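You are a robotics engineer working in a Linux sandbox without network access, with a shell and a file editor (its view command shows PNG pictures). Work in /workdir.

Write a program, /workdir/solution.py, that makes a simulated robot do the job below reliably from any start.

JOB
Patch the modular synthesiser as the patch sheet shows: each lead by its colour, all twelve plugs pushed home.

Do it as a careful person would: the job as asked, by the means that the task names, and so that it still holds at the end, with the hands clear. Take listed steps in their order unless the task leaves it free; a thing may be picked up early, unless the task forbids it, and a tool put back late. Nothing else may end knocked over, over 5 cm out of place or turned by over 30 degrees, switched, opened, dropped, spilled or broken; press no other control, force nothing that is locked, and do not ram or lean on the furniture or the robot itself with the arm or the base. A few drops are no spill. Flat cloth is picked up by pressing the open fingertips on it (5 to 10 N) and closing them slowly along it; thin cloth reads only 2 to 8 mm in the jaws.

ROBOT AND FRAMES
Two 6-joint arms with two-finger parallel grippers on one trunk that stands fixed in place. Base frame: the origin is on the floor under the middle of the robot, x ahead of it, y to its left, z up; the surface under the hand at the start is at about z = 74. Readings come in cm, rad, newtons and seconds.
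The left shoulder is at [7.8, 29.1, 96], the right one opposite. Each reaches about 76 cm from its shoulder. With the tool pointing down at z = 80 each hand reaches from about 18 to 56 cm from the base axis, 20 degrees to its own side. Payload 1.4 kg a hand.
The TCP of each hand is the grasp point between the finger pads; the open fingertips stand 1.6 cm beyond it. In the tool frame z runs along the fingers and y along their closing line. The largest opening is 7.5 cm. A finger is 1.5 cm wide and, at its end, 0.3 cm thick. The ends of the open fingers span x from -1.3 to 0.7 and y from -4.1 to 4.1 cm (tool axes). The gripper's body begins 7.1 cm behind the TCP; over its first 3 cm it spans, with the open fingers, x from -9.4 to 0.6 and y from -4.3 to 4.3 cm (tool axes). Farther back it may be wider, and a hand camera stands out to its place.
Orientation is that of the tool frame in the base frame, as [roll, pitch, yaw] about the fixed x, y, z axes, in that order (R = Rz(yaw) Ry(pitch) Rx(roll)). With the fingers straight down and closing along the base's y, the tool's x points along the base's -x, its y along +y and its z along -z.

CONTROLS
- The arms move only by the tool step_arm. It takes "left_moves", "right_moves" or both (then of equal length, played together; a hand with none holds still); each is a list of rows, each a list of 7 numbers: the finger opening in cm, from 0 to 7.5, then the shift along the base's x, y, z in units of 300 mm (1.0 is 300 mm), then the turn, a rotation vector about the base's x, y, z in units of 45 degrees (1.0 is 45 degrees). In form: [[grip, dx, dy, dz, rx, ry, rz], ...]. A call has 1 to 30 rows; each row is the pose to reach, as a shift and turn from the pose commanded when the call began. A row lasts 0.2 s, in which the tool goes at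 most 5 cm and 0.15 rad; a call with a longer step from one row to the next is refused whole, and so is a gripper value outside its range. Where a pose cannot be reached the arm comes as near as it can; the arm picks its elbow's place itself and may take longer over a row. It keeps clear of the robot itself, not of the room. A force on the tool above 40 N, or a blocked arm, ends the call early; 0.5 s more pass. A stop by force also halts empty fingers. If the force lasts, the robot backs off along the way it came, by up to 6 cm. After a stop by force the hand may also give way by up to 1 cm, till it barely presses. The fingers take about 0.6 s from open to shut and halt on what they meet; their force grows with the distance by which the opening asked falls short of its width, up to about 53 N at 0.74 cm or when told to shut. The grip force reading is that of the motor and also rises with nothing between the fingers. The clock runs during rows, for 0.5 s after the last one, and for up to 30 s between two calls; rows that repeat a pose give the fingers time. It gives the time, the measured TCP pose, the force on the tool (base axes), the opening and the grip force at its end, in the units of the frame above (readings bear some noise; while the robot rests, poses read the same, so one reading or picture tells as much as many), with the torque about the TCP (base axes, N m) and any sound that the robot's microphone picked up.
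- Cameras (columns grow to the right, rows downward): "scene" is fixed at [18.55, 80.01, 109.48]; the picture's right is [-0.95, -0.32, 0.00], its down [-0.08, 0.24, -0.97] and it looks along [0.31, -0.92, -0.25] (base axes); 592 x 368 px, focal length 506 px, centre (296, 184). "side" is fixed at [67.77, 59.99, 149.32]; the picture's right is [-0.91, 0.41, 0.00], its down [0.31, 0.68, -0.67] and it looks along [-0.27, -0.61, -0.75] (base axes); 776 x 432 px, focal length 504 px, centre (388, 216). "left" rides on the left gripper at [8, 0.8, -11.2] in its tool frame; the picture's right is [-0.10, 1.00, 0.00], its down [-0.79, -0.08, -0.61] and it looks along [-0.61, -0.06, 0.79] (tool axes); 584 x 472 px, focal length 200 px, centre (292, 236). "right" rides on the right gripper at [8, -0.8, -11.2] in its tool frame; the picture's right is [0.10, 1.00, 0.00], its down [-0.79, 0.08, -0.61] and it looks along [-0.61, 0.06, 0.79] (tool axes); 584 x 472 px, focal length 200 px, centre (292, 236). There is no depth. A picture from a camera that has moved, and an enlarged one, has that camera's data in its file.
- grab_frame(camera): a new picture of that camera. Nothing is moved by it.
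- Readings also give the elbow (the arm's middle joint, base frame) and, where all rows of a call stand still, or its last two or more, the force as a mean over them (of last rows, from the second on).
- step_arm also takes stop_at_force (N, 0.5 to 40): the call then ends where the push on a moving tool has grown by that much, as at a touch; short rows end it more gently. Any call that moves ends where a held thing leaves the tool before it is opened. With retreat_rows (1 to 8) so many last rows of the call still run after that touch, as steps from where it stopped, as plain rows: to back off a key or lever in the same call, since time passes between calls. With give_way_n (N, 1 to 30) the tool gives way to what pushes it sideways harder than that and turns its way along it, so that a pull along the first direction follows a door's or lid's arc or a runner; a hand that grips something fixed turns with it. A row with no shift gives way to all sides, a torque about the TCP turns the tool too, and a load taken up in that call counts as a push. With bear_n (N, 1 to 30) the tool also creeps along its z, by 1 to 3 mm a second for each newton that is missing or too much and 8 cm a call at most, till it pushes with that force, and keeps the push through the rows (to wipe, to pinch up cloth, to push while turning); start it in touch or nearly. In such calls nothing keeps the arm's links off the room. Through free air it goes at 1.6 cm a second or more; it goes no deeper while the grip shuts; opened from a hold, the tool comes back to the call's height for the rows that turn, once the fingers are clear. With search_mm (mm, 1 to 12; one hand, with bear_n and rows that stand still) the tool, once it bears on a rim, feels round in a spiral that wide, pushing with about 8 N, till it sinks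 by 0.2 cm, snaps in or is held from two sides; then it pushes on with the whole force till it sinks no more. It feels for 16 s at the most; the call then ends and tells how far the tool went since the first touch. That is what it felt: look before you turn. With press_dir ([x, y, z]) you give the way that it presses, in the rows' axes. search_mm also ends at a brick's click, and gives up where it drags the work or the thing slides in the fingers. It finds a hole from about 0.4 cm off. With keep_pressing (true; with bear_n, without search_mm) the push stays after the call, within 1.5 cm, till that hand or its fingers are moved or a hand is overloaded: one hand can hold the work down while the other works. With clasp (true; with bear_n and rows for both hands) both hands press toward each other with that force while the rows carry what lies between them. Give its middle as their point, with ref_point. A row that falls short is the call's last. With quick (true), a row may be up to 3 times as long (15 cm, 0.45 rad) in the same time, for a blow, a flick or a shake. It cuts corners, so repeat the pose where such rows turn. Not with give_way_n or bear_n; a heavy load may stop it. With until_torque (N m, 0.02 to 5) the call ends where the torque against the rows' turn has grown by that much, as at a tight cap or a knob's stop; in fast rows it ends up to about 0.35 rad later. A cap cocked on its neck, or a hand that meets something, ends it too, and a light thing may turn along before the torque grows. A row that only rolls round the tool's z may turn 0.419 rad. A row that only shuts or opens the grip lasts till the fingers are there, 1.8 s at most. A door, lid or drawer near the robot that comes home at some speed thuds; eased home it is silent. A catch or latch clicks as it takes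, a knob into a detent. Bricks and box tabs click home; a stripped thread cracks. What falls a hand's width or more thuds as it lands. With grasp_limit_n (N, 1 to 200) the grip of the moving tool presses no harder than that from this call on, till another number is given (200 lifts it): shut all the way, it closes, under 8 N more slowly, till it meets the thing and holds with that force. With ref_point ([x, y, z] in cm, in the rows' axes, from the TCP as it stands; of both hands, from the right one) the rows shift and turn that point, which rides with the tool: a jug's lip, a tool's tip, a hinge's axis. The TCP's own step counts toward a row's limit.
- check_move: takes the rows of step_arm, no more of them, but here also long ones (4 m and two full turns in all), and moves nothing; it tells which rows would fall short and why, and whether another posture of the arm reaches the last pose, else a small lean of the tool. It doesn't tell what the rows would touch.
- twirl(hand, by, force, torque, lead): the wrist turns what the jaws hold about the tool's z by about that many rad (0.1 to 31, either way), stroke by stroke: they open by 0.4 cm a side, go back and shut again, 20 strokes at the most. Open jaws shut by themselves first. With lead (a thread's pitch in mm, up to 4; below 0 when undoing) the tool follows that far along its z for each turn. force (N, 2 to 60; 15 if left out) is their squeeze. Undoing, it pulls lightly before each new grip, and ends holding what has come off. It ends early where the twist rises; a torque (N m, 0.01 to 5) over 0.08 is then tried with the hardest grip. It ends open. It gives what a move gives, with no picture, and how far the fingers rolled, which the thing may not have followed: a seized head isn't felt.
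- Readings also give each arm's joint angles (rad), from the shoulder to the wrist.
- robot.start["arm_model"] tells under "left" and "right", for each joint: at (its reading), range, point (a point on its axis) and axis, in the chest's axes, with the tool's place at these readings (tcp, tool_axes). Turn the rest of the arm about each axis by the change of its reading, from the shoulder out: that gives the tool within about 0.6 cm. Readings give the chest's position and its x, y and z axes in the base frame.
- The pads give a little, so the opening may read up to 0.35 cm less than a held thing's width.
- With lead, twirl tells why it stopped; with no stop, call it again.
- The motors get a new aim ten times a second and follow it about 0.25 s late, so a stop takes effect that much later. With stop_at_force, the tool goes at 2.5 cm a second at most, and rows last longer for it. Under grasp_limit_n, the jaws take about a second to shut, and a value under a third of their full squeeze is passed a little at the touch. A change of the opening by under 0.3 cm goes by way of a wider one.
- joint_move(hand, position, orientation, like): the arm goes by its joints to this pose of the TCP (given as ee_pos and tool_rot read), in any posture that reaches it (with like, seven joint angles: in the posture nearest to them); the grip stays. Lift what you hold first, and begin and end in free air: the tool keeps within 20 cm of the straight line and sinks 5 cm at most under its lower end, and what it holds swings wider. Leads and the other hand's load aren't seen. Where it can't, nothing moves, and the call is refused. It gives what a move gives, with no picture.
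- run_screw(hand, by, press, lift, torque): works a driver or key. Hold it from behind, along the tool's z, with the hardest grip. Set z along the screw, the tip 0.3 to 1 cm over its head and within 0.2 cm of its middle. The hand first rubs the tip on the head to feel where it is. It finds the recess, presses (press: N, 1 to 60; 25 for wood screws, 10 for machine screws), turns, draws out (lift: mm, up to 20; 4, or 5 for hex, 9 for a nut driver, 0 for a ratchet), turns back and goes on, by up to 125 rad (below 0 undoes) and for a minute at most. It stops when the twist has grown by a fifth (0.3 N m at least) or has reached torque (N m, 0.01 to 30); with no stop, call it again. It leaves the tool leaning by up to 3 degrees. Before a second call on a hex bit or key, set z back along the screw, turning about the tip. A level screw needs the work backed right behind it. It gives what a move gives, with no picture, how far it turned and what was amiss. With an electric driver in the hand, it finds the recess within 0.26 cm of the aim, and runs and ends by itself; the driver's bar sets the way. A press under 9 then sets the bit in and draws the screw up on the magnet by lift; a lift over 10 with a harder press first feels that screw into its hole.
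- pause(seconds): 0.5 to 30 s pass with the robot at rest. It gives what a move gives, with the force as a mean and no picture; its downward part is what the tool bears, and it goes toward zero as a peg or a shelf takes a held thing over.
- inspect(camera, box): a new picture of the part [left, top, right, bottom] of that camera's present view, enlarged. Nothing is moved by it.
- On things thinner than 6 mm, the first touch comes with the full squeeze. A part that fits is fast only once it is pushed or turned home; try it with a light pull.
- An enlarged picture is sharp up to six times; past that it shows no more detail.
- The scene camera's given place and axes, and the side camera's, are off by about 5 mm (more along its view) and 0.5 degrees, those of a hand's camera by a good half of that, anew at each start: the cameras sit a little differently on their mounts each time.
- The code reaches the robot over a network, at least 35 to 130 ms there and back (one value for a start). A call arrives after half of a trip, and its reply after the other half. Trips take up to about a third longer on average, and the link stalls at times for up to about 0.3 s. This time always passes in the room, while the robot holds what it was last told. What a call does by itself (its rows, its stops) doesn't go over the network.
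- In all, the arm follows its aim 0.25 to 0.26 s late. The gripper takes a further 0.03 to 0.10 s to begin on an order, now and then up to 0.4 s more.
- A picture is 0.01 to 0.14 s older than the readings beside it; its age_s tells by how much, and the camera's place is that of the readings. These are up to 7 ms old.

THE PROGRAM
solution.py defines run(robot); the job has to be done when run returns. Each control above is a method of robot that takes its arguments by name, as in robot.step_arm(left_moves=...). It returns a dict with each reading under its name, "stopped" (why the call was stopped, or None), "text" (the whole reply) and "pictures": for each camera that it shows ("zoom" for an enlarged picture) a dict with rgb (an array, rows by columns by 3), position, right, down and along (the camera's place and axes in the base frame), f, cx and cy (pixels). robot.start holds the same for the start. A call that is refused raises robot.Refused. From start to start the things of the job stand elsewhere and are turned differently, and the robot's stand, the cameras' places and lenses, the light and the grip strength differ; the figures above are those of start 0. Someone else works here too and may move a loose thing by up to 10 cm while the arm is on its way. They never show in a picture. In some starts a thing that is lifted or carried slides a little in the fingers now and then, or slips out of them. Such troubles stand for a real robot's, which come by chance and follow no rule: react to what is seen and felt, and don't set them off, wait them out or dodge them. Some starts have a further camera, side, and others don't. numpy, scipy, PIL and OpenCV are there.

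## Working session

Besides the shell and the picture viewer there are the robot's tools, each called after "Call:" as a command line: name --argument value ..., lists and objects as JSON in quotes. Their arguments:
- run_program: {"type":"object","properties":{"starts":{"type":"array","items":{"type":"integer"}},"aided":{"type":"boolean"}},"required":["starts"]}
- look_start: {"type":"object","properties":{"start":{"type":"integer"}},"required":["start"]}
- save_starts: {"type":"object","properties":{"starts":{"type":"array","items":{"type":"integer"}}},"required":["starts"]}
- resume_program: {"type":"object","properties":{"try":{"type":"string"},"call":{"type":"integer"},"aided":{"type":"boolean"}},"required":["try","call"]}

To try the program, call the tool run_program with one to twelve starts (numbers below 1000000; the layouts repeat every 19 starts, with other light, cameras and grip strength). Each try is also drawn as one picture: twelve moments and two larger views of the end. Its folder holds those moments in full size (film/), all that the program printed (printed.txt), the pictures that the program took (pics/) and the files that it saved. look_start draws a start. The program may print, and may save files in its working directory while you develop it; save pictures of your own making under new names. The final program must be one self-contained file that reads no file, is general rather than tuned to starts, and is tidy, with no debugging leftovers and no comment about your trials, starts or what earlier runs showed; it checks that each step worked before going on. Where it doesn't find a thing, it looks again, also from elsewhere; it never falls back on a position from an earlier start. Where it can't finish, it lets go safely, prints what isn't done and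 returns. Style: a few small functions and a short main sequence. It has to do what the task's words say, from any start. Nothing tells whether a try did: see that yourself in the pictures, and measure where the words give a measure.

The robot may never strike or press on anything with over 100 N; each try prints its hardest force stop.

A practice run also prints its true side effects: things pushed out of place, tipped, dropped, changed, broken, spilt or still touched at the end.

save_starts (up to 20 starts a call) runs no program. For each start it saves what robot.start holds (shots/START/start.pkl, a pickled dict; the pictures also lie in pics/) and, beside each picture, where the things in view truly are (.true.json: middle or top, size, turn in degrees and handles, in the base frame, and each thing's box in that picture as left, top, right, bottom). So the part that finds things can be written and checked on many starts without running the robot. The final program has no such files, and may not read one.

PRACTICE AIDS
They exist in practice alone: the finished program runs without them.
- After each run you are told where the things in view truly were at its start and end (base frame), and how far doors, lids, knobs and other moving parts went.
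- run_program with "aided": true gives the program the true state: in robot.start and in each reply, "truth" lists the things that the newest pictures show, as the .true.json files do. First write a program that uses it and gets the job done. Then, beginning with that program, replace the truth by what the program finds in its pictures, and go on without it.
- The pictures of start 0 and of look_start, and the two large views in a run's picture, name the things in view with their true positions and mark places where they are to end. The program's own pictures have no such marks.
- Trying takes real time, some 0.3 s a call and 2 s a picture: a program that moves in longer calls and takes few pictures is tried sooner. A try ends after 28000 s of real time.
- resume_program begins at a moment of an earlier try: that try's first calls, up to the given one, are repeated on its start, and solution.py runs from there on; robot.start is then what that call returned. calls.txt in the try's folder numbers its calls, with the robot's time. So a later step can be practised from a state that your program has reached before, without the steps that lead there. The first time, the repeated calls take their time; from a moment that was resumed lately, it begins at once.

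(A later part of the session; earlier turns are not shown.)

```bash
cd /workdir; ls; ls src dev | head -200; wc -l src/*.py; cat src/a_geom.py src/c_arm.py
```

```text
__pycache__
dev
notes.txt
old
pics
runs
shots
solution.py
src
start0
view
dev:
at.py
b.sh
base0.py
before.py
cal.pkl
e1.py
e10.py
e11.py
e12.py
e2.py
e3.py
e4.py
e5.py
e6.py
e7.py
e8.py
e9.py
ed.py
gv.py
kin.py
kin0.py
last.py
lib.py
looks.pkl
meas.py
mock.py
mont.py
multi.py
mv.py
p.sh
p1.py
plot.py
q.sh
reach.py
reg.py
sh.py
synths.pkl
t1.py
t10.py
t100.py
t101.py
t102.py
t103.py
t104.py
t105.py
t106.py
t107.py
t108.py
t109.py
t11.py
t12.py
t13.py
t2.py
t20.py
t21.py
t22.py
t23.py
t24.py
t3.py
t30.py
t31.py
t32.py
t33.py
t34.py
t4.py
t40.py
t41.py
t5.py
t50.py
t51.py
t52.py
t53.py
t54.py
t6.py
t60.py
t61.py
t62.py
t63.py
t64.py
t65.py
t66.py
t67.py
t68.py
t69.py
t7.py
t70.py
t71.py
t72.py
t73.py
t8.py
t80.py
t81.py
t82.py
t83.py
t84.py
t85.py
t86.py
t87.py
t88.py
t89.py
t9.py
t90.py
t91.py
t92.py
t93.py
t94.py
t95.py
takes.py
u.py
undef.py
x.py

src:
a_geom.py
b_pic.py
b_plug.py
c_arm.py
d_plan.py
dev.py
e_find.py
f_work.py
  183 src/a_geom.py
  196 src/b_pic.py
  194 src/b_plug.py
  267 src/c_arm.py
  322 src/d_plan.py
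   51 src/dev.py
  171 src/e_find.py
  377 src/f_work.py
 1761 total
"""Patch the modular synthesiser as its patch sheet shows.

Lengths are in cm. Work is planned in the synth frame: the origin lies on the panel in the middle of the rear row
of jacks, x points to the rear, y to the left and z up.
"""
from contextlib import suppress
from dataclasses import dataclass, replace
from itertools import chain

import cv2
import numpy as np
from scipy.spatial import cKDTree
from scipy.spatial.transform import Rotation

X, Y, Z = np.eye(3)
HANDS = ("left", "right")

# The patch: each lead's hue (degrees), length, and two jacks, in an order in which no plug bars the way to a later one.
LEADS = {"orange": (24, 22, "FILTER OUT", "AMP IN"), "red": (1.5, 22, "SEQ PITCH", "OSC PITCH"),
         "yellow": (49, 28, "ENV GATE", "SEQ GATE"), "blue": (223.5, 32, "OSC PULSE", "FILTER IN"),
         "green": (136, 24, "LFO SINE", "FILTER CUTOFF"), "purple": (264, 34, "ENV OUT", "AMP LEVEL")}

# The synthesiser.
MODULES = {"SEQ": ("CLOCK", "PITCH", "GATE"), "OSC": ("PITCH", "PULSE", "SINE"), "ENV": ("GATE", "PEAK", "OUT"),
           "LFO": ("RESET", "RAMP", "SINE"), "FILTER": ("IN", "OUT", "CUTOFF"), "AMP": ("IN", "OUT", "LEVEL")}
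JACKS = {f"{module} {name}": np.array([x, 17.5 - 7 * m + y, 0.0])
         for m, (module, names) in enumerate(MODULES.items())
         for name, (x, y) in zip(names, ((0, 1.75), (0, -1.75), (-3.4, 0)))}
DARK_MODULES = (0, 3)
PANEL_FRONT, PANEL_REAR = -5.52, 7.93
CASE = (-5.8, -22.3, -9), (8.1, 22.3, 0)
TABLE = -5.0
TABLE_HEIGHT = 74.0

# A plug's pose has z along the pin and its origin FACE behind the front face. The profile is the radius by z.
FACE, PIN_LENGTH, PLUG_RADIUS = 1.0, 1.4, 0.6
TIP = (FACE + PIN_LENGTH) * Z
PLUG_PROFILE = ((-2.45, -2.4, -1.62, -1.6, -1.2, FACE), (0.2, 0.265, 0.38, 0.45, 0.6, 0.6))
LOOSE = 0.25  # a plug that stands higher than this above the panel is not home
ROUNDS = 3

# The arms.
SHOULDERS = {"left": np.array([6.0, 30.0, 96.0]), "right": np.array([6.0, -30.0, 96.0])}
SHOULDER_OFFSET, UPPER_ARM, FOREARM, FOREARM_BEND, WRIST_LINK = 2.0, 26.4, 25.225, 0.2402, 7.4
WRIST_TO_TCP = np.array([4.4, 0.0, 16.63])
FINGERTIP = np.array([0.125, 0.0, 1.6])
JOINT_LOW = np.array([-2.5, -1.5, 0.47, -1.51, -1.35, -2.03])
JOINT_HIGH = np.array([2.5, 2.0, 3.02, 1.51, 1.35, 2.03])
EASY_LOW, EASY_HIGH = JOINT_LOW + [0, 0, 0.08, 0.11, 0, 0], JOINT_HIGH - [0, 0, 0, 0.11, 0, 0]  # for passing through
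SLACK = np.array([0.005, 0.0135, 0.009, 0.006, 0.008, 0.0065])  # rad by which friction keeps each joint behind its aim
STIFFNESS = np.array([8000, 8000, 8000, 1000, 1000, 1000])  # N cm / rad


# ---------------------------------------------------------------- geometry

def norm(v):
    return np.linalg.norm(v, axis=-1)


def unit(v):
    return v / (norm(v)[..., None] + 1e-12)


def dot(a, b):
    return (a * b).sum(-1)


def heading(angle):
    return np.stack([np.cos(angle), np.sin(angle), 0 * angle], -1)


def turn(rotvec):
    return Rotation.from_rotvec(rotvec).as_matrix()


def rotvec(R):
    return Rotation.from_matrix(R).as_rotvec()


@dataclass
class Pose:
    """A position and three axes (the columns of R), or a stack of such."""
    p: np.ndarray
    R: np.ndarray

    def __matmul__(self, other):
        return Pose(self.p + (self.R @ other.p[..., None])[..., 0], self.R @ other.R)

    def __getitem__(self, index):
        return Pose(self.p[index], self.R[index])

    def inverse(self):
        back = np.swapaxes(self.R, -1, -2)
        return Pose(-(back @ self.p[..., None])[..., 0], back)

    def outer(self, points):
        return points @ np.swapaxes(self.R, -1, -2) + self.p[..., None, :]

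    def inner(self, points):
        return (points - self.p[..., None, :]) @ self.R

    def shifted(self, by):
        p = self.p + by
        return Pose(p, np.broadcast_to(self.R, p.shape + (3,)))

    def twisted(self, twist):
        """Turned about its own position by twist[:3], then shifted by twist[3:]."""
        return Pose(self.p + twist[..., 3:], turn(twist[..., :3]) @ self.R)

    def twist_to(self, other):
        return np.concatenate([rotvec(other.R @ np.swapaxes(self.R, -1, -2)), other.p - self.p], -1)


def pointing(p, z):
    """Poses at p with their z along the given directions."""
    p, z = np.broadcast_arrays(p, unit(z))
    x = unit(np.cross(np.where(abs(z[..., 2:]) < 0.95, Z, X), z))
    return Pose(p, np.stack([x, np.cross(z, x), z], -1))


def aligned(plug, other):
    """The pose `other`, spun about its z to be as like `plug` as can be."""
    a, b = plug.R[:, 2], other.R[:, 2]
    return Pose(other.p, turn(unit(np.cross(a, b)) * np.arctan2(norm(np.cross(a, b)), a @ b)) @ plug.R)


def home_pose(jack):
    return pointing(JACKS[jack] + FACE * Z, -Z)


def joint_angles(hand, tool):
    """The joint angles for tool poses in the base frame. Where one is out of reach, the arm comes out straight."""
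    x, y, z = np.moveaxis(tool.R, -1, 0)
    wrist = tool.p - tool.R @ WRIST_TO_TCP - SHOULDERS[hand]
    swing = np.arctan2(wrist[..., 1], wrist[..., 0])
    out, side = heading(swing), heading(swing + np.pi / 2)
    pitch = np.arctan2(dot(z, out), z[..., 2]) % (2 * np.pi)
    hinge = np.sin(pitch)[..., None] * Z - np.cos(pitch)[..., None] * out
    r = norm(wrist[..., :2]) - SHOULDER_OFFSET - WRIST_LINK * np.sin(pitch)
    h = wrist[..., 2] - WRIST_LINK * np.cos(pitch)
    bend = np.arccos(np.clip((r * r + h * h - UPPER_ARM ** 2 - FOREARM ** 2) / (2 * UPPER_ARM * FOREARM), -1, 1))
    lift = np.arctan2(r, h) - np.arctan2(FOREARM * np.sin(bend), UPPER_ARM + FOREARM * np.cos(bend))
    return np.stack([swing, lift, bend + FOREARM_BEND, pitch - lift - bend - FOREARM_BEND,
                     np.arcsin(np.clip(dot(z, side), -1, 1)), np.arctan2(dot(y, hinge), -dot(x, hinge))], -1)


def joint_margin(q):
    return np.minimum(q - JOINT_LOW, JOINT_HIGH - q).min(-1)


def limited(q, low=JOINT_LOW, high=JOINT_HIGH):
    """Joint angles cut to their ranges. An arm that is too straight bends without turning away."""
    return np.clip(q + np.maximum(low[2] - q[..., 2:3], 0) * [0, -0.49, 1, -0.51, 0, 0], low, high)


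def arm_chain(hand, q):
    """For joint angles: a point on each joint's axis, each axis, and the tool's pose, in the base frame."""
    swing, lift, elbow, nod, yaw, roll = np.moveaxis(q[..., None], -2, 0)
    out, side = heading(swing[..., 0]), heading(swing[..., 0] + np.pi / 2)

    def link(pitch):
        return np.sin(pitch) * out + np.cos(pitch) * Z

    pitch = lift + elbow + nod
    steps = [SHOULDERS[hand] + 0 * out, SHOULDER_OFFSET * out, UPPER_ARM * link(lift),
             FOREARM * link(lift + elbow - FOREARM_BEND), WRIST_LINK * link(pitch), 0 * out]
    points = np.cumsum(np.stack(steps, -2), -2)
    hinge = link(pitch - np.pi / 2)
    z = np.cos(yaw) * link(pitch) + np.sin(yaw) * side
    x = np.sin(roll) * np.cross(hinge, z) - np.cos(roll) * hinge
    R = np.stack([x, np.cross(z, x), z], -1)
    axes = np.stack([Z + 0 * out, side, side, side, hinge, z], -2)
    return points, axes, Pose(points[..., -1, :] + R @ WRIST_TO_TCP, R)


def box_distance(points, low, high):
    beyond = np.maximum(np.float32(low) - points, points - np.float32(high))
    return norm(np.maximum(beyond, 0)) + np.minimum(beyond.max(-1), 0)


def grid(*axes):
    """Every combination of the values, one a row."""
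    return np.stack(np.meshgrid(*axes, indexing="ij"), -1).reshape(-1, len(axes)).astype(float)


# ---------------------------------------------------------------- the arms

BODY, NECK, PIN = (-0.15, 1.1), (-2.8, 0.45), (2.0, 0.35)  # where the jaws can take a plug: its z, and their width on it
PLAY = 1.1  # how much wider the jaws open
OPEN = BODY[1] + PLAY
TIPS = 12


class Trouble(Exception):
    """A step did not work."""


def gripper_spheres(hand, opening):
    """Spheres (x, y, z, radius) that outline the gripper in the tool frame; the first TIPS are on its fingertips.

    An open fingertip has a radius below zero, as it may rest on what a plug lies on.
    """
    spheres = [(x, side * (gap / 2 + 0.3), 1.6, radius) for gap, radius in ((min(opening - PLAY, BODY[1]), 0), (opening, -0.3))
               for x in (-0.45, 0.7) for side in (1, -1)]
    for z in (0.5, -0.6, -1.6, -2.6, -3.6, -4.8, -6):
        back = np.interp(z, (-4.8, -3.1, 1.6), (-9.5, -5, -0.45))
        thickness = np.interp(z, (-5.3, -1, 1.6), (2.1, 0.65, 0.3))
        spheres += [(x, side * (opening / 2 + thickness), z, 0)
                    for x in np.linspace(back, 0.7, 2 + int(-back / 2)) for side in (1, -1)]
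    spheres += [(*point, 0.2) for point in grid(np.linspace(-9.4, 0.6, 5), np.linspace(-4.3, 4.3, 4), [-7.1])]
    spheres += [(*point, 0.2) for point in grid([-9.4, -4.4, 0.6], [-4.3, 4.3], [-8.5, -10])]
    spheres += [(-4.4, 0, -12, 3.3), (-4.4, 0, -17, 6)]
    side = 0.8 if hand == "left" else -0.8
    return np.float32(spheres + [(1.5, side, -11.2, 0.7), (4.5, side, -11.2, 0.7), (8, side, -11.2, 1.6)])


def gravity_torques(points, axes, tool):
    """Roughly what the arm's weight puts on its second to fifth joint, in N m."""
    masses = ((1.4, points[..., 1:3, :].mean(-2), 2), (1.0, points[..., 2:4, :].mean(-2), 3),
              (0.9, points[..., 4, :], 4), (0.7, tool.p - 7 * tool.R[..., 2], 6))
    return np.stack([sum(0.098 * kg * dot(axes[..., j, :], np.cross(Z, centre - points[..., j, :]))
                         for kg, centre, link in masses if link > j) for j in range(1, 5)], -1)


class Arm:
    """One arm, moved in the synth frame.

    The motors' readings are off by joint offsets, sag and a shift, and the camera sits askew on its mount. A Kalman
    filter learns these errors from each picture of the panel; its last six values take what is left, and fade as the
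    arm moves.
    """
    OFFSETS, SAG, SHIFT, MOUNT, REST = slice(0, 6), slice(6, 10), slice(10, 13), slice(13, 19), slice(19, 25)
    PRIOR = np.repeat([0.04, 0.002, 0.01, 1.2, 0.006, 0.25, 0.004, 0.12], [6, 3, 1, 3, 3, 3, 3, 3])

    def __init__(self, rig, hand):
        self.rig, self.hand = rig, hand
        self.lens = Picture.of(rig.robot.start["pictures"][hand])
        self.mount = self.reading().inverse() @ self.lens.pose
        self.errors, self.doubt = np.zeros(len(self.PRIOR)), np.diag(self.PRIOR ** 2)
        self.aim, self.slack = self.joints(), SLACK.copy()
        self.opening, self.looks, self.grip = 7.5, 0, None

    def reading(self):
        return Pose(np.array(self.rig.state[f"{self.hand}_ee_pos"]),
                    Rotation.from_euler("xyz", self.rig.state[f"{self.hand}_tool_rot"]).as_matrix())

    def joints(self):
        return joint_angles(self.hand, self.reading())

    def width(self):
        return self.rig.state[f"{self.hand}_gripper_width"]

    def joint_errors(self, q):
        sag = self.errors[self.SAG] * gravity_torques(*arm_chain(self.hand, q))
        return self.errors[self.OFFSETS] + sag @ np.eye(6)[1:5]

    def tool_error(self):
        return self.errors[self.REST] + np.r_[0, 0, 0, self.errors[self.SHIFT]]

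    def pose(self, q=None):
        """The tool's true pose at these joint readings (by default the present ones)."""
        q = self.joints() if q is None else q
        return self.rig.synth.inverse() @ arm_chain(self.hand, q + self.joint_errors(q))[2].twisted(self.tool_error())

    def joints_for(self, tool):
        """What the joints read when the tool truly is at these poses."""
        q = joint_angles(self.hand, (self.rig.synth @ tool).twisted(-self.tool_error()))
        return q - self.joint_errors(q - self.errors[self.OFFSETS])

    def camera(self, tool=None):
        return (tool or self.pose()) @ self.mount.twisted(self.errors[self.MOUNT])

    def error_slopes(self):
        """How each error twists the camera."""
        q = self.joints()
        points, axes, tool = arm_chain(self.hand, q + self.joint_errors(q))
        lens = (tool @ self.mount).p
        joints = np.hstack([axes, np.cross(axes, lens - points)]).T
        rest = np.eye(6)
        rest[3:, :3] = np.cross(np.eye(3), lens - tool.p).T
        slopes = [joints, joints[:, 1:5] * gravity_torques(points, axes, tool), np.eye(6)[:, 3:],
                  np.kron(np.eye(2), tool.R), rest]
        return np.kron(np.eye(2), self.rig.synth.R.T) @ np.hstack(slopes)

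    def camera_doubt(self):
        """The covariance of the camera's twist."""
        slopes = self.error_slopes()
        return slopes @ self.doubt @ slopes.T

    def blind(self):
        """The part of the camera's picture that the gripper hides."""
        spheres, mask = gripper_spheres(self.hand, self.opening)[:-5, :3], np.zeros(self.lens.size[::-1], np.float32)
        for part in (spheres[:, 1] > 0, spheres[:, 1] < 0, spheres[:, 2] < -7):
            outline = np.int32(self.lens.pixels(spheres[part], self.mount))
            cv2.fillConvexPoly(mask, cv2.convexHull(np.vstack([outline, outline + np.int32([0, 30])])), 1)
        return mask

    def zoom(self, at=None, radius=None):
        picture = self.rig.photograph(self.hand, replace(self.lens, pose=self.camera()), at, radius)
        relog(replace(picture, pose=self.camera()), '')  # DEV
        return replace(picture, pose=self.camera())

    def look(self):
        """A picture, and whether the panel was found in it; the arm's errors are learnt from that."""
        picture, slopes, expected = self.zoom(), self.error_slopes(), self.camera_doubt()
        found = picture.pose.p[2] > 2.5 and locate_camera(picture, expected + spread(0.002, 0.05), self.blind())
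        if found:
            gain = self.doubt @ slopes.T @ np.linalg.inv(expected + 4 * found[1] + 1e-8 * np.eye(6))
            self.errors += gain @ found[0]
            self.doubt -= gain @ slopes @ self.doubt
            self.doubt = (self.doubt + self.doubt.T) / 2
            self.looks += 1
            picture.pose = self.camera()
        if found and picture.pose.p[2] > 15:
            picture.white = self.lens.white = grey_tint(picture)
        relog(picture, 'located' if found else 'UNLOCATED')  # DEV
        return picture, bool(found)

    def play(self, rows, opening=None):
        """Play rows of joint angles; tells why the call was stopped, if it was."""
        self.opening = self.opening if opening is None else opening
        twists = arm_chain(self.hand, self.aim)[2].twist_to(arm_chain(self.hand, np.array(rows))[2])
        moves = np.column_stack([np.full(len(rows), self.opening), twists[:, 3:] / 30, twists[:, :3] / (np.pi / 4)])
        before = self.reading()
        self.rig.state = self.rig.robot.step_arm(**{f"{self.hand}_moves": moves.tolist()})
        stopped = self.rig.state["stopped"]
        self.rig.snaps += "snap" in str(self.rig.state.get("heard"))
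        self.aim = self.joints() if stopped else rows[-1]
        moved = before.twist_to(self.reading())
        fade = np.ones(len(self.PRIOR))
        fade[self.REST] = np.exp(-norm(moved[:3]) / 0.8 - norm(moved[3:]) / 20 - 0.01)
        self.errors *= fade
        self.doubt = self.doubt * np.outer(fade, fade) + np.diag((1 - fade ** 2) * self.PRIOR ** 2)
        played(self, len(rows))  # DEV
        return stopped

    def halt(self):
        """Make the present pose the commanded one."""
        state, self.aim = self.rig.state, self.joints()
        position, orientation, like = (list(state[f"{self.hand}_{name}"]) for name in ("ee_pos", "tool_rot", "joint angles"))
        with suppress(self.rig.robot.Refused):
            self.rig.state = self.rig.robot.joint_move(hand=self.hand, position=position, orientation=orientation, like=like)
            note('HALTED', 1e3 * (self.aim - self.joints()), self.rig.state['clock'] - state['clock'], self.rig.state['stopped'])  # DEV

    def behind(self, q):
        """How far the tool is from where it would be at these joint angles; a rad counts as 10 cm."""
        twist = arm_chain(self.hand, q)[2].twist_to(self.reading())
        return norm(twist[3:]) + 10 * norm(twist[:3])

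    def steer(self, aims, speed=4.0, hold=0, leash=np.inf):
        """Lead the aim through these joint angles, by `speed` cm a row at most, and keep it for `hold` rows.

        Tells whether the arm came along, without a stop and within `leash` of its aim.
        """
        aims = np.vstack([self.aim, aims])
        fine = np.vstack([np.linspace(a, b, 10, endpoint=False) for a, b in zip(aims, aims[1:])] + [aims[-1]])
        tools = arm_chain(self.hand, fine)[2]
        steps = tools[:-1].twist_to(tools[1:])
        times = np.r_[0, np.cumsum(np.maximum(norm(steps[:, :3]) / 0.135, norm(steps[:, 3:]) / speed) + 1e-6)]
        ticks = np.r_[np.linspace(0, times[-1], int(np.ceil(times[-1])) + 1)[1:], [times[-1]] * hold]
        rows = np.column_stack([np.interp(ticks, times, angles) for angles in fine.T])
        for part in np.array_split(rows, (len(rows) + 19) // 20):
            if self.play(part):
                return False
            if self.behind(self.aim) > leash:
                note('ASTRAY %.1f' % self.behind(self.aim), self.aim, self.joints())  # DEV
                self.halt()
                return False
        return True

    def leading(self, path):
        """Aims for a path of joint angles: each ahead of its joint by what the friction holds that back."""
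        path = np.vstack([self.joints(), path])
        ahead = [np.clip(self.aim - path[0], -self.slack, self.slack)]
        for move in np.diff(path, axis=0):
            ahead.append(np.where(abs(move) > 0.0015, self.slack * np.sign(move), ahead[-1]))
        return (path + ahead)[1:]

    def follow(self, path, speed=4.0, hold=1):
        """Go through joint angles. From how far the arm then falls short, its load and friction are learnt."""
        aims = self.leading(path)
        if not self.steer(aims, speed, hold, leash=4.6):
            raise Trouble(f"the {self.hand} arm was held up on its way")
        if (abs(path[-1] - self.joints()) > SLACK + 0.006).any():
            note('  rest', 1e3 * (path[-1] - self.joints()))  # DEV
            self.play([self.aim])
        short = path[-1] - self.joints()
        self.aim = self.aim - short / max(1.5, self.behind(path[-1]) / 1.1)
        self.slack += 0.15 * np.clip(short, -0.004, 0.004) * np.sign(aims[-1] - path[-1])
        self.slack = np.clip(self.slack, 0.4 * SLACK, 1.6 * SLACK)
        note('   short', 1e3 * short, 'slack', 1e3 * self.slack)  # DEV

    def move(self, goal, speed=2.0, hold=1):
        """Go straight to a pose."""
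        start = self.pose()
        twist = start.twist_to(goal)
        shares = np.linspace(0, 1, 2 + int(norm(twist[3:]) / 2.5 + norm(twist[:3]) / 0.2))[1:]
        self.follow(limited(self.joints_for(start.twisted(np.outer(shares, twist)))), speed, hold)

    def settle(self, goal, tolerance, tries):
        """Go to a nearby pose, again and again until the fingertips rest within `tolerance` of their place."""
        for k in range(tries):
            self.move(goal, speed=1.5)
            miss = (self.pose().outer(FINGERTIP[None]) - goal.outer(FINGERTIP[None]))[0]
            note('settle', k, -miss, np.degrees(self.pose().twist_to(goal)[:3]))  # DEV
            if norm(miss * [1, 1, 0.6]) < tolerance:
                break

    def pushing_aim(self, tool, force):
        """The aim with which the soft joints hold the tool at a pose while it pushes down with `force`."""
        q = self.joints_for(tool)
        points, axes, at = arm_chain(self.hand, q)
        return q - force * np.cross(axes, at.outer(FINGERTIP[None]) - points)[..., 2] / STIFFNESS

    def set_opening(self, opening):
        self.play([self.aim], opening)
        return self.width()


class Rig:
    """The robot, its last readings, and what is known of the synth."""

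    def __init__(self, robot):
        self.robot, self.state = robot, robot.start
        self.synth = None  # its pose in the base frame
        self.fixed = None  # the name of the fixed camera that found it, and its view
        self.seated = {}  # jack: the colour of the plug in it
        self.arms = [Arm(self, hand) for hand in HANDS]
        self.busy = None  # the arm that is over the table
        self.colour = None  # the lead that is being worked on
        self.lying = dict.fromkeys(LEADS, np.zeros((0, 3)))  # colour: points on top of that lead, before the synth
        self.snaps = 0  # how many plugs have been heard to snap in
        self.failures = self.carries = 0  # how many steps in a row have failed, or only laid a plug elsewhere
        self.random = np.random.default_rng(0)

    def jacks_of(self, colour):
        return [jack for jack, held in self.seated.items() if held == colour]

    def photograph(self, camera, view, at=None, radius=None):
        """A picture from a camera whose whole `view` is known, enlarged to show `radius` around the point `at`."""
        if at is None:
            reply = self.robot.grab_frame(camera=camera)
        else:
            half = view.size * np.clip(radius * view.scale(at) / view.size.min(), 1 / 12, 1 / 2)
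            middle = np.clip(view.pixels(at[None])[0], half, view.size - half)
            box = [int(round(edge)) for edge in (*(middle - half), *(middle + half))]
            reply = self.robot.inspect(camera=camera, box=box)
        data = reply["pictures"][camera if at is None else "zoom"]
        tapped(reply); keep(camera, replace(Picture.of(data), pose=view.pose, white=view.white))  # DEV
        return replace(Picture.of(data), pose=view.pose, white=view.white)
```

```bash
cd /workdir; cat src/d_plan.py
```

```text
# ---------------------------------------------------------------- planning

ARCH = 11.0  # how high a plugged lead stands over the panel


def room_distance(rig, points, stand=18.0, spare=None):
    """How far points are from the table, the synth and its plugs (but the one in `spare`), and the things around."""
    points = np.float32(points)
    boxes = [CASE, ((3.2, -20.5, -9), (5, 20.5, 1.6)), ((-14, -36, -9), (11, -27, -2.5))]
    boxes += [(JACKS[jack] - 0.65, JACKS[jack] + [0.65, 0.65, 4.0]) for jack in rig.seated if jack != spare]
    in_base = np.float32(rig.synth.outer(points.reshape(-1, 3))).reshape(points.shape)
    in_base[..., 1] = abs(in_base[..., 1])
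    return np.min([points[..., 2] - TABLE, 0.94 * (stand - points[..., 0]) + 0.34 * (points[..., 2] - TABLE),
                   box_distance(in_base, (-20, -1, 76), (17.5, 45.5, 86)), box_distance(in_base, (-2, 23, 76), (14, 37, 125)),
                   *(box_distance(points, *box) for box in boxes)], 0)


def clearances(arm, tools, opening=OPEN, **room):
    """How far each sphere of the gripper is from the room, at each pose."""
    spheres = gripper_spheres(arm.hand, opening)
    return room_distance(arm.rig, tools.outer(spheres[:, :3]), **room) - spheres[:, 3]


def arch_distances(rig, points):
    """How far points are from the space in which each plugged lead arches; below zero inside."""
    pairs = (np.array([JACKS[jack] for jack in rig.jacks_of(colour)]) for colour in LEADS)
    boxes = [(pair.min(0) - [2, 2, 0], pair.max(0) + [2, 2, ARCH]) for pair in pairs if len(pair) == 2]
    return np.array([np.full(points.shape[:-1], 99.0)] + [box_distance(np.float32(points), *box) for box in boxes])


def brushing(arm, tools):
    """How deep the gripper is among the plugged leads' arches, at each pose. The camera may hook one and counts most."""
    spheres = gripper_spheres(arm.hand, OPEN)
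    spheres = np.vstack([spheres[-3:] + [0, 0, 0, 1], spheres[-4::-3]])
    weights = np.r_[0.5, 0.5, 0.5, np.full(len(spheres) - 3, 1 / len(spheres))]
    return np.clip(spheres[:, 3] - arch_distances(arm.rig, tools.outer(spheres[:, :3])), 0, 2).sum(0) @ weights


def gap_to_leads(rig, points, colours):
    """How far points are, across the table, from the loose leads of these colours; and how high the nearest is there."""
    lying = np.vstack([[99, 0, TABLE]] + [rig.lying[colour] for colour in colours if not rig.jacks_of(colour)])
    gaps, nearest = cKDTree(lying[:, :2]).query(points[..., :2])
    return gaps, lying[nearest, 2]


def treading(arm, tools, opening=OPEN):
    """How deep the open gripper would tread into the other loose leads, at each pose."""
    points = tools.outer(gripper_spheres(arm.hand, opening)[4:, :3])
    low, depths = points[..., 2] < TABLE + 1.4, np.zeros(points.shape[:-1])
    gaps, tops = gap_to_leads(arm.rig, points[low], [colour for colour in LEADS if colour != arm.rig.colour])
    depths[low] = np.clip(tops + 0.1 - points[low][:, 2], 0, 1.2) * np.interp(gaps, (0.2, 0.9), (1, 0))
    return depths.max(-1)


def too_near(gaps, way, wanted):
    """By how much the gaps along a way fall short of what is wanted. Toward its ends, less will do."""
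    near_ends = np.minimum(gaps[0] + 0.4 * norm(way - way[0]), gaps[-1] + 0.4 * norm(way - way[-1]))
    return max((np.minimum(near_ends, wanted) - gaps).max(), 0)


def plan_way(arm, goal, tether=None, stand=18.0):
    """Joint angles that lead to a tool pose, clear of the room; a tether (place, length) keeps the fingertips near."""
    start, end, spheres = arm.joints(), limited(arm.joints_for(goal)), gripper_spheres(arm.hand, arm.opening)
    offsets = np.vstack([grid([0, -5], [0], [0, 3, 7, 12, 18]), grid([-10], [0], [3, 10])])
    first, last = (limited(arm.joints_for(pose.shifted(offsets)), np.minimum(EASY_LOW, q), np.maximum(EASY_HIGH, q))
                   for pose, q in ((arm.pose(), start), (goal, end)))
    ways = np.array([[start, a, b, end] for a in first for b in last])
    along = np.hstack([np.linspace(ways[:, k], ways[:, k + 1], count, axis=1) for k, count in enumerate((4, 14, 4))])
    tools = arm.pose(along.reshape(-1, 6))
    tools = Pose(tools.p.reshape(len(ways), -1, 3), tools.R.reshape(len(ways), -1, 3, 3))
    costs = norm(np.diff(tools.p, axis=1)).sum(1) / 25 + 1.5 * brushing(arm, tools).sum(1)
    if tether:
        costs += 2 * np.maximum(norm(tools.p - tether[0]).max(1) - tether[1], 0)
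    best = np.inf, None
    for k in np.argsort(costs):
        if costs[k] < best[0]:
            room = clearances(arm, tools[k], arm.opening, stand=stand).min(1)
            arches = (arch_distances(arm.rig, tools[k].outer(spheres[:, :3])) - spheres[:, 3]).min((0, 2))
            best = min(best, (costs[k] + 3 * too_near(room, tools.p[k], 3.5) + ARW * too_near(arches, tools.p[k], 2), k))
    note('way', 'cost %.1f (%.1f)' % (best[0], costs[best[1]]), offsets[best[1] // len(offsets)], offsets[best[1] % len(offsets)])  # DEV
    return ways[best[1], 1:]


def within_reach(arm, tool, shift):
    """The tool pose shifted by as much of `shift` as the arm can reach, but by a third of it at least."""
    tools = tool.shifted(np.outer(np.linspace(1, 1 / 3, 9), shift))
    return tools[np.argmax(np.minimum(joint_margin(arm.joints_for(tools)), -0.02))]


def tipped_to_reach(arm, tool):
    """Joint angles for a tool pose that is tipped forward as far as the arm needs to reach it."""
    side = heading(arm.joints_for(tool)[0] + np.pi / 2) @ arm.rig.synth.R
    q = arm.joints_for(tool.twisted(np.outer(np.arange(0, -1.8, -0.1), np.r_[side, 0, 0, 0])))
    margin = np.minimum(q - EASY_LOW, EASY_HIGH - q)[:, :4].min(1)
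    return limited(q[np.argmax(np.minimum(margin, 0.03))], EASY_LOW, EASY_HIGH)


def dangling(arm, tool):
    """Joint angles near a tool pose, at which the held lead hangs down where it would from that pose."""
    bend, aim = arm.grip.held.outer(-8 * Z[None]), tool
    for _ in range(2):
        aim = aim.shifted((tool.outer(bend) - arm.pose(tipped_to_reach(arm, aim)).outer(bend))[0] * [1, 1, 0])
    return tipped_to_reach(arm, aim)


def share_in_view(arm, tools, points):
    """How many of the points the camera shows from each tool pose, past the gripper and the case, from 0 to 1."""
    cameras = arm.camera(tools)
    pixels = arm.lens.pixels(points, cameras)
    sight = cameras.p[:, None] - points
    at_panel_height = points + sight * np.clip(-points[:, 2:] / np.maximum(sight[..., 2:], 0.1), 0, 1)
    past_case = (points[:, 2] > 0) | (box_distance(at_panel_height, *CASE) > 0.2)
    return (arm.lens.shows(pixels, 25) & (sample(arm.blind(), pixels) == 0) & past_case).mean(1)


def plan_view(arm, targets, eye):
    """A tool pose from which the camera, about at `eye`, sees most of the targets past the gripper; and its merit."""
    rng, count = arm.rig.random, 5000
    q = rng.uniform(JOINT_LOW, JOINT_HIGH, (count, 6))
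    toward = arm.rig.synth.outer(eye[None])[0] - SHOULDERS[arm.hand]
    q[:, :5] = q[:, :5] * [0, 0, 0, 0.65, 0.6] + [np.arctan2(toward[1], toward[0]), 0.5, 1.5, 0.5, 0]
    R = arm.rig.synth.R.T @ arm_chain(arm.hand, q)[2].R
    eyes = eye + rng.normal(0, [3, 5, 3], (count, 3))
    tools = Pose(eyes - R @ arm.mount.p, R)
    q = arm.joints_for(tools)
    tools, q, eyes = (values[joint_margin(q) > 0.05] for values in (tools, q, eyes))
    if not len(q):
        return None, -np.inf
    panel = np.minimum(share_in_view(arm, tools, np.array(list(JACKS.values())) + 0.1 * Z), 0.5)
    merit = 10 * share_in_view(arm, tools, targets) + 4 * panel - norm(eyes - eye) / 8 - 0.4 * abs(q - arm.joints()).max(1)
    best = np.argsort(-merit)[:60]
    merit = merit[best] + np.minimum(clearances(arm, tools[best]).min(1) - 6, 0) - 5 * brushing(arm, tools[best])
    return tools[best[np.argmax(merit)]], merit.max()


@dataclass
class Grip:
    """A way to take a plug: its pose in the shut jaws, the tool's pose, the way back, the jaws' width open and shut."""
    arm: Arm
    plug: Pose
    held: Pose
    tool: Pose
    back: np.ndarray
    opening: float
    width: float
    merit: float


def held_plug(angle, depth, part=BODY):
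    """A plug in the tool frame, at `angle` from the fingers toward the camera, their tips `depth` past its axis."""
    pin = np.stack([np.sin(angle), 0 * angle, np.cos(angle)], -1)
    side = np.cross(Y, pin)
    sunk = np.sign(angle) * (depth - 0.575 * abs(np.cos(angle)))
    return Pose(FINGERTIP - part[0] * pin + sunk[..., None] * side, np.stack([side, Y + 0 * pin, pin], -1))


def jaw_opening(part, skew):
    """How far the jaws open for a part of a plug that lies askew between them."""
    return (part[1] + PLAY + np.sin(abs(skew))) / np.cos(skew)


def spun(plug, rolls):
    return plug @ Pose(np.zeros((len(rolls), 3)), turn(np.outer(rolls, Z)))


def stand_behind(plug):
    """Where the patch sheet's stand may begin."""
    return max(18.0, plug.p[0] + 2.5)


def best_grip(arm, plug, angles, skew, bonus, part=BODY, spare=None):
    """The best grip on a part of a plug, or None.

    It is sought over the roll about the plug, the plug's angle in the jaws (in the range `angles`, each worth
    bonus(angle)), the jaws' skew to the plug, the fingertips' depth, and a shift aside that keeps a finger off a wall.
    """
    rng, room = arm.rig.random, dict(spare=spare, stand=stand_behind(plug))
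    low, high = np.array([[-4, 4], angles, [-skew, skew], [0.1 if skew else 0.25, 0.75], [-0.4, 0.4]]).T
    level = unit(np.cross(Z, plug.R[:, 2]))

    def grips(options):
        roll, angle, skews, depth, aside = options.T
        held, swivel = held_plug(angle, depth, part), turn(np.outer(skews, X))
        middle = (part[0] - 1.4 * np.maximum(abs(skews[:, None]) - 0.5, 0)) * Z
        lying = spun(plug, roll).shifted(np.outer(aside, level)) @ Pose(middle - part[0] * swivel[..., 2], swivel)
        tools = lying @ held.inverse()
        return held, tools, unit(lying.R[..., 0] * np.sign(angle)[:, None] - tools.R[..., 2] + 0.5 * Z)

    def merits(options):
        _, tools, back = grips(options)
        _, angle, skews, depth, aside = options.T
        q, rise = arm.joints_for(tools), tools.shifted(2.5 * back)
        margin = np.minimum(joint_margin(q), joint_margin(arm.joints_for(rise)) + 0.05)
        opening = jaw_opening(part, np.median(abs(skews)))
        gaps = clearances(arm, tools, opening, **room)
        fault = (np.maximum(-gaps.min(1), 0) + 5 * np.maximum(-margin, 0)
                 + np.maximum(1.5 - room_distance(arm.rig, plug.p + 4 * back, **room), 0))
        tilt = tools.R[:, 2, 1]
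        off_middle = abs(aside - 0.8 * tilt * (tools.R[..., 1] @ level))
        return (bonus(angle) + 4 * np.minimum(margin, 0.2) + np.interp(gaps[:, TIPS:].min(1), (0, 0.3, 0.7), (-1.5, 0.4, 1.4))
                + 4 * np.minimum(depth, 0.6) + 0.5 * depth - 1.5 * abs(skews) - 1.5 * off_middle - 10 * fault
                - abs(tilt) - 12 * abs(tilt) ** 3 - 2 * brushing(arm, tools) - 2.5 * treading(arm, tools, opening)
                - 0.1 * abs(q - arm.joints()).max(1)), fault

    options = rng.uniform(low, high, (12000 if skew else 3000, 5))
    reach = joint_margin(joint_angles(arm.hand, arm.rig.synth @ grips(options)[1]))
    options = options[(reach > -0.06) & (bonus(options[:, 1]) > -9)][:500]
    if not len(options):
        return None
    for size in (0.2, 0.12, 0.07, 0.04, 0.02):
        best = options[np.argsort(-merits(options)[0])[:8]]
        nearby = best[rng.integers(len(best), size=130)] + size * rng.normal(0, [0.7, 0.8, 1, 1.2, 2], (130, 5))
        options = np.clip(np.vstack([best, nearby]), low, high)
    merit, fault = merits(options)
    k = np.argmax(merit)
    held, tool, back = (value[k] for value in grips(options))
    grip = Grip(arm, plug, held, tool, back, jaw_opening(part, options[k, 2]), part[1], merit[k])
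    grip.text = ('NECK ' if part is NECK else 'PIN ' if part is PIN else '') + '%s phi%d tilt%d skew%d e%.2f aside%.2f gap%.2f fault%.2f m%.1f' % (arm.hand[0], np.degrees(options[k, 1]), np.degrees(np.arcsin(tool.R[2, 1])), np.degrees(options[k, 2]), options[k, 3], options[k, 4], clearances(arm, tool[None], grip.opening, **room)[0, TIPS:].min(), fault[k], merit[k]) + ' tr%.2f' % treading(arm, tool[None], grip.opening)[0]  # DEV
    return grip if fault[k] < (0.45 if skew else 0.05) else None


def close_view(grip):
    """A tool pose a little short of a grip, from which the camera shows most of the plug; and how much that is."""
    arm, side = grip.arm, unit(np.cross(Z, grip.plug.R[:, 2]))
    shifts = grid([5, 3.5, 2.5], [0, 2, 4], [0, -1.5, -3], [0, -1.5, 1.5])
    tools = grip.tool.shifted(shifts @ np.stack([grip.back, Z, *grip.tool.R.T[:2]]))
    outline = grip.plug.p + grid([-2.2, -1.2, -0.2, 0.6, 1.3], [-0.5, 0.5]) @ np.stack([grip.plug.R[:, 2], side])
    gaps = clearances(arm, tools, grip.opening, stand=stand_behind(grip.plug)).min(1)
    shown, margin = share_in_view(arm, tools, outline), joint_margin(arm.joints_for(tools))
    best = np.argmax(6 * shown - 0.25 * norm(shifts - shifts[0]) + 3 * np.minimum(gaps, 1.5) + 20 * np.minimum(margin, 0.01))
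    return tools[best], shown[best]


def panel_view(arm):
    """A raised tool pose, in much the present posture, from which the camera shows the panel."""
    q = arm.joints() + grid([-0.15, 0, 0.15], [-0.1, -0.2, -0.3, -0.45], [0, 0.2, 0.4], [-0.15, 0, 0.2], [0], [0])
    tools = arm.pose(limited(q, EASY_LOW, EASY_HIGH))
    panel = share_in_view(arm, tools, np.array(list(JACKS.values())) + 0.1 * Z)
    merit = (10 * np.minimum(panel, 0.5) + np.minimum(clearances(arm, tools).min(1), 3) - 2 * brushing(arm, tools)
             + 0.3 * np.minimum(arm.camera(tools).p[:, 2], 10) - 2 * norm(q - arm.joints()))
    note('panelview', (q - arm.joints())[np.argmax(merit)], panel[np.argmax(merit)], arm.camera(tools).p[np.argmax(merit)])  # DEV
    return tools[np.argmax(merit)]


def best_seat(arm, held, jack):
    """The best of a held plug's poses when it is home in a jack, and its merit."""
    plugs = spun(home_pose(jack), np.radians(np.arange(0, 360, 6)))
    tools = plugs @ held.inverse()
    ahead = unit(tools.R[..., 2] * [1, 1, 0])
    plugs, tools, ahead = (values[ahead[:, 0] > 0] for values in (plugs, tools, ahead))
    margin = np.min([joint_margin(arm.joints_for(tools.shifted(by))) for by in (0 * Z, 6 * Z, -4 * ahead)]
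                    + [joint_margin(arm.pushing_aim(tools, 18)) + 0.1], 0)
    gap = clearances(arm, tools, spare=jack)[:, TIPS:].min(1)
    merit = 4 * np.minimum(margin, 0.2) + 2 * np.minimum(gap - 0.9, 0) - 2 * brushing(arm, tools) + 0.8 * ahead[:, 0]
    merit[(margin < 0.01) | (gap < 0.1)] = -10
    return plugs[np.argmax(merit)], merit.max()


def inserting_grips(arm, plugs, jack, spare=None):
    """For each plug, the best grip with which the arm can both take it and push it into the jack, or None."""
    angles = np.radians([25, 40, 50, 57, 63, 68])
    worth = np.array([best_seat(arm, held_plug(angle, 0.55), jack)[1] for angle in angles])
    worth = np.where(worth > -10, worth - 3 * (angles - np.radians(48)) ** 2, -200)
    return [best_grip(arm, plug, angles[[0, -1]], 0, lambda angle: np.interp(angle, angles, worth), spare=spare)
            for plug in plugs]


def carrying_grips(arm, plug):
    """The best grips on a plug's body, on its neck and on its pin, each if there is one."""
    grips = (best_grip(arm, plug, (-2.6, 2.6), 0.9, lambda angle: -20.0 * (abs(angle) < 0.4)),
             best_grip(arm, plug, (-1.6, 2.4), 0.5, lambda angle: -20.0 * (abs(angle) < 0.4) - 0.8, NECK),
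             best_grip(arm, plug, (2.0, 2.6), 0.4, lambda angle: 0 * angle - 1.8, PIN))
    return [grip for grip in grips if grip]


def ease(arm, tools):
    """The merit of tool poses: within reach, and clear of the room and the leads."""
    margin, gap = joint_margin(arm.joints_for(tools)), clearances(arm, tools)[:, TIPS:].min(1)
    return (np.interp(margin, (-0.11, -0.1, 0, 0.2), (-40, -2.5, 0, 0.8)) + 6 * np.minimum(gap - 0.5, 0)
            - 2 * brushing(arm, tools) - treading(arm, tools))


def places_by_jack(jack, length):
    """Places on the table and headings for a lead's second plug, drawn out from the first one's jack; their merits."""
    reach, yaw, bend = grid(length - np.array([7, 9, 11]), np.radians(np.arange(100, 261, 5)), np.arange(-2, 3) * 0.35).T
    places = JACKS[jack] + reach[:, None] * heading(yaw)
    merit = np.interp(places[:, 0], (-26, -18.5, -10, -9), (-20, 0, -1.5, -20))
    return places, heading(yaw + bend), merit + 0.3 * (reach - length + 7) - 1.5 * abs(bend)


def places_in_lane(rig, colour):
    """The same for a loose lead. It is to lie along the synth's front, inside those that are plugged in before it."""
    (_, length, *jacks), rank = LEADS[colour], list(LEADS).index(colour)
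    x, y, yaw = grid(np.arange(-18, -9), np.arange(-23, 24, 2), np.radians(np.r_[-98:-81:4, 82:99:4])).T
    places = np.stack([x, y, 0 * x], 1)
    cables = places[:, None] - np.linspace(0, length + 8, 7)[:, None] * heading(yaw)[:, None]
    aside = cables[..., 1].mean(1) - np.mean([JACKS[jack][1] for jack in jacks])
    apart = np.minimum(gap_to_leads(rig, cables, list(LEADS)[:rank])[0], 2).mean(1)
    merit = (apart - 0.1 * abs(aside) - 0.1 * abs(x + 16 - rank)
             - 0.5 * abs(cables[:, -1, 0] + 13 - 0.75 * rank) - np.maximum(abs(cables[:, -1, 1]) - 23, 0))
    return places, heading(yaw), merit - 2


def best_place(grip, colour):
    """Where to lay a held plug, clear of other leads, so that it can be taken again for inserting; and the merit."""
    arm, rig = grip.arm, grip.arm.rig
    jacks = rig.jacks_of(colour)
    places, pins, merit = places_by_jack(jacks[0], LEADS[colour][1]) if jacks else places_in_lane(rig, colour)
    places[:, 2] = TABLE + PLUG_RADIUS
    plugs = Pose(places, np.stack([Z + 0 * pins, np.cross(pins, Z), pins], -1))
    laid = plugs @ Pose(0 * Z, turn(np.pi * Z * (grip.held.R[0, 2] < 0)))
    apart = gap_to_leads(rig, plugs.outer(np.outer([-1, 0.7], Z)), [other for other in LEADS if other != colour])[0]
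    merit += 1.3 * np.minimum(apart.min(1), 2.2) - np.maximum(abs(places[:, 1]) - 23, 0)
    some = np.argsort(40 * (joint_margin(arm.joints_for(laid @ grip.held.inverse())) < -0.1) - merit)[:200]
    regrips = [Pose(0 * Z, turn(roll * Z)) @ held_plug(angle, 0.5).inverse() for angle, roll in grid([1, 1.18], [-0.2, 0, 0.2])]
    again = [ease(other, plugs[some] @ regrip) - (other is not arm) for other in rig.arms for regrip in regrips]
    merit = merit[some] + ease(arm, laid[some] @ grip.held.inverse()) + np.max(again, 0).clip(-7)
    merit += rig.random.normal(0, 0.3 * rig.carries, len(merit))
    note('place', plugs.p[some[np.argmax(merit)]], pins[some[np.argmax(merit)]], '%.1f' % merit.max())  # DEV
    return laid[some[np.argmax(merit)]], merit.max()
```

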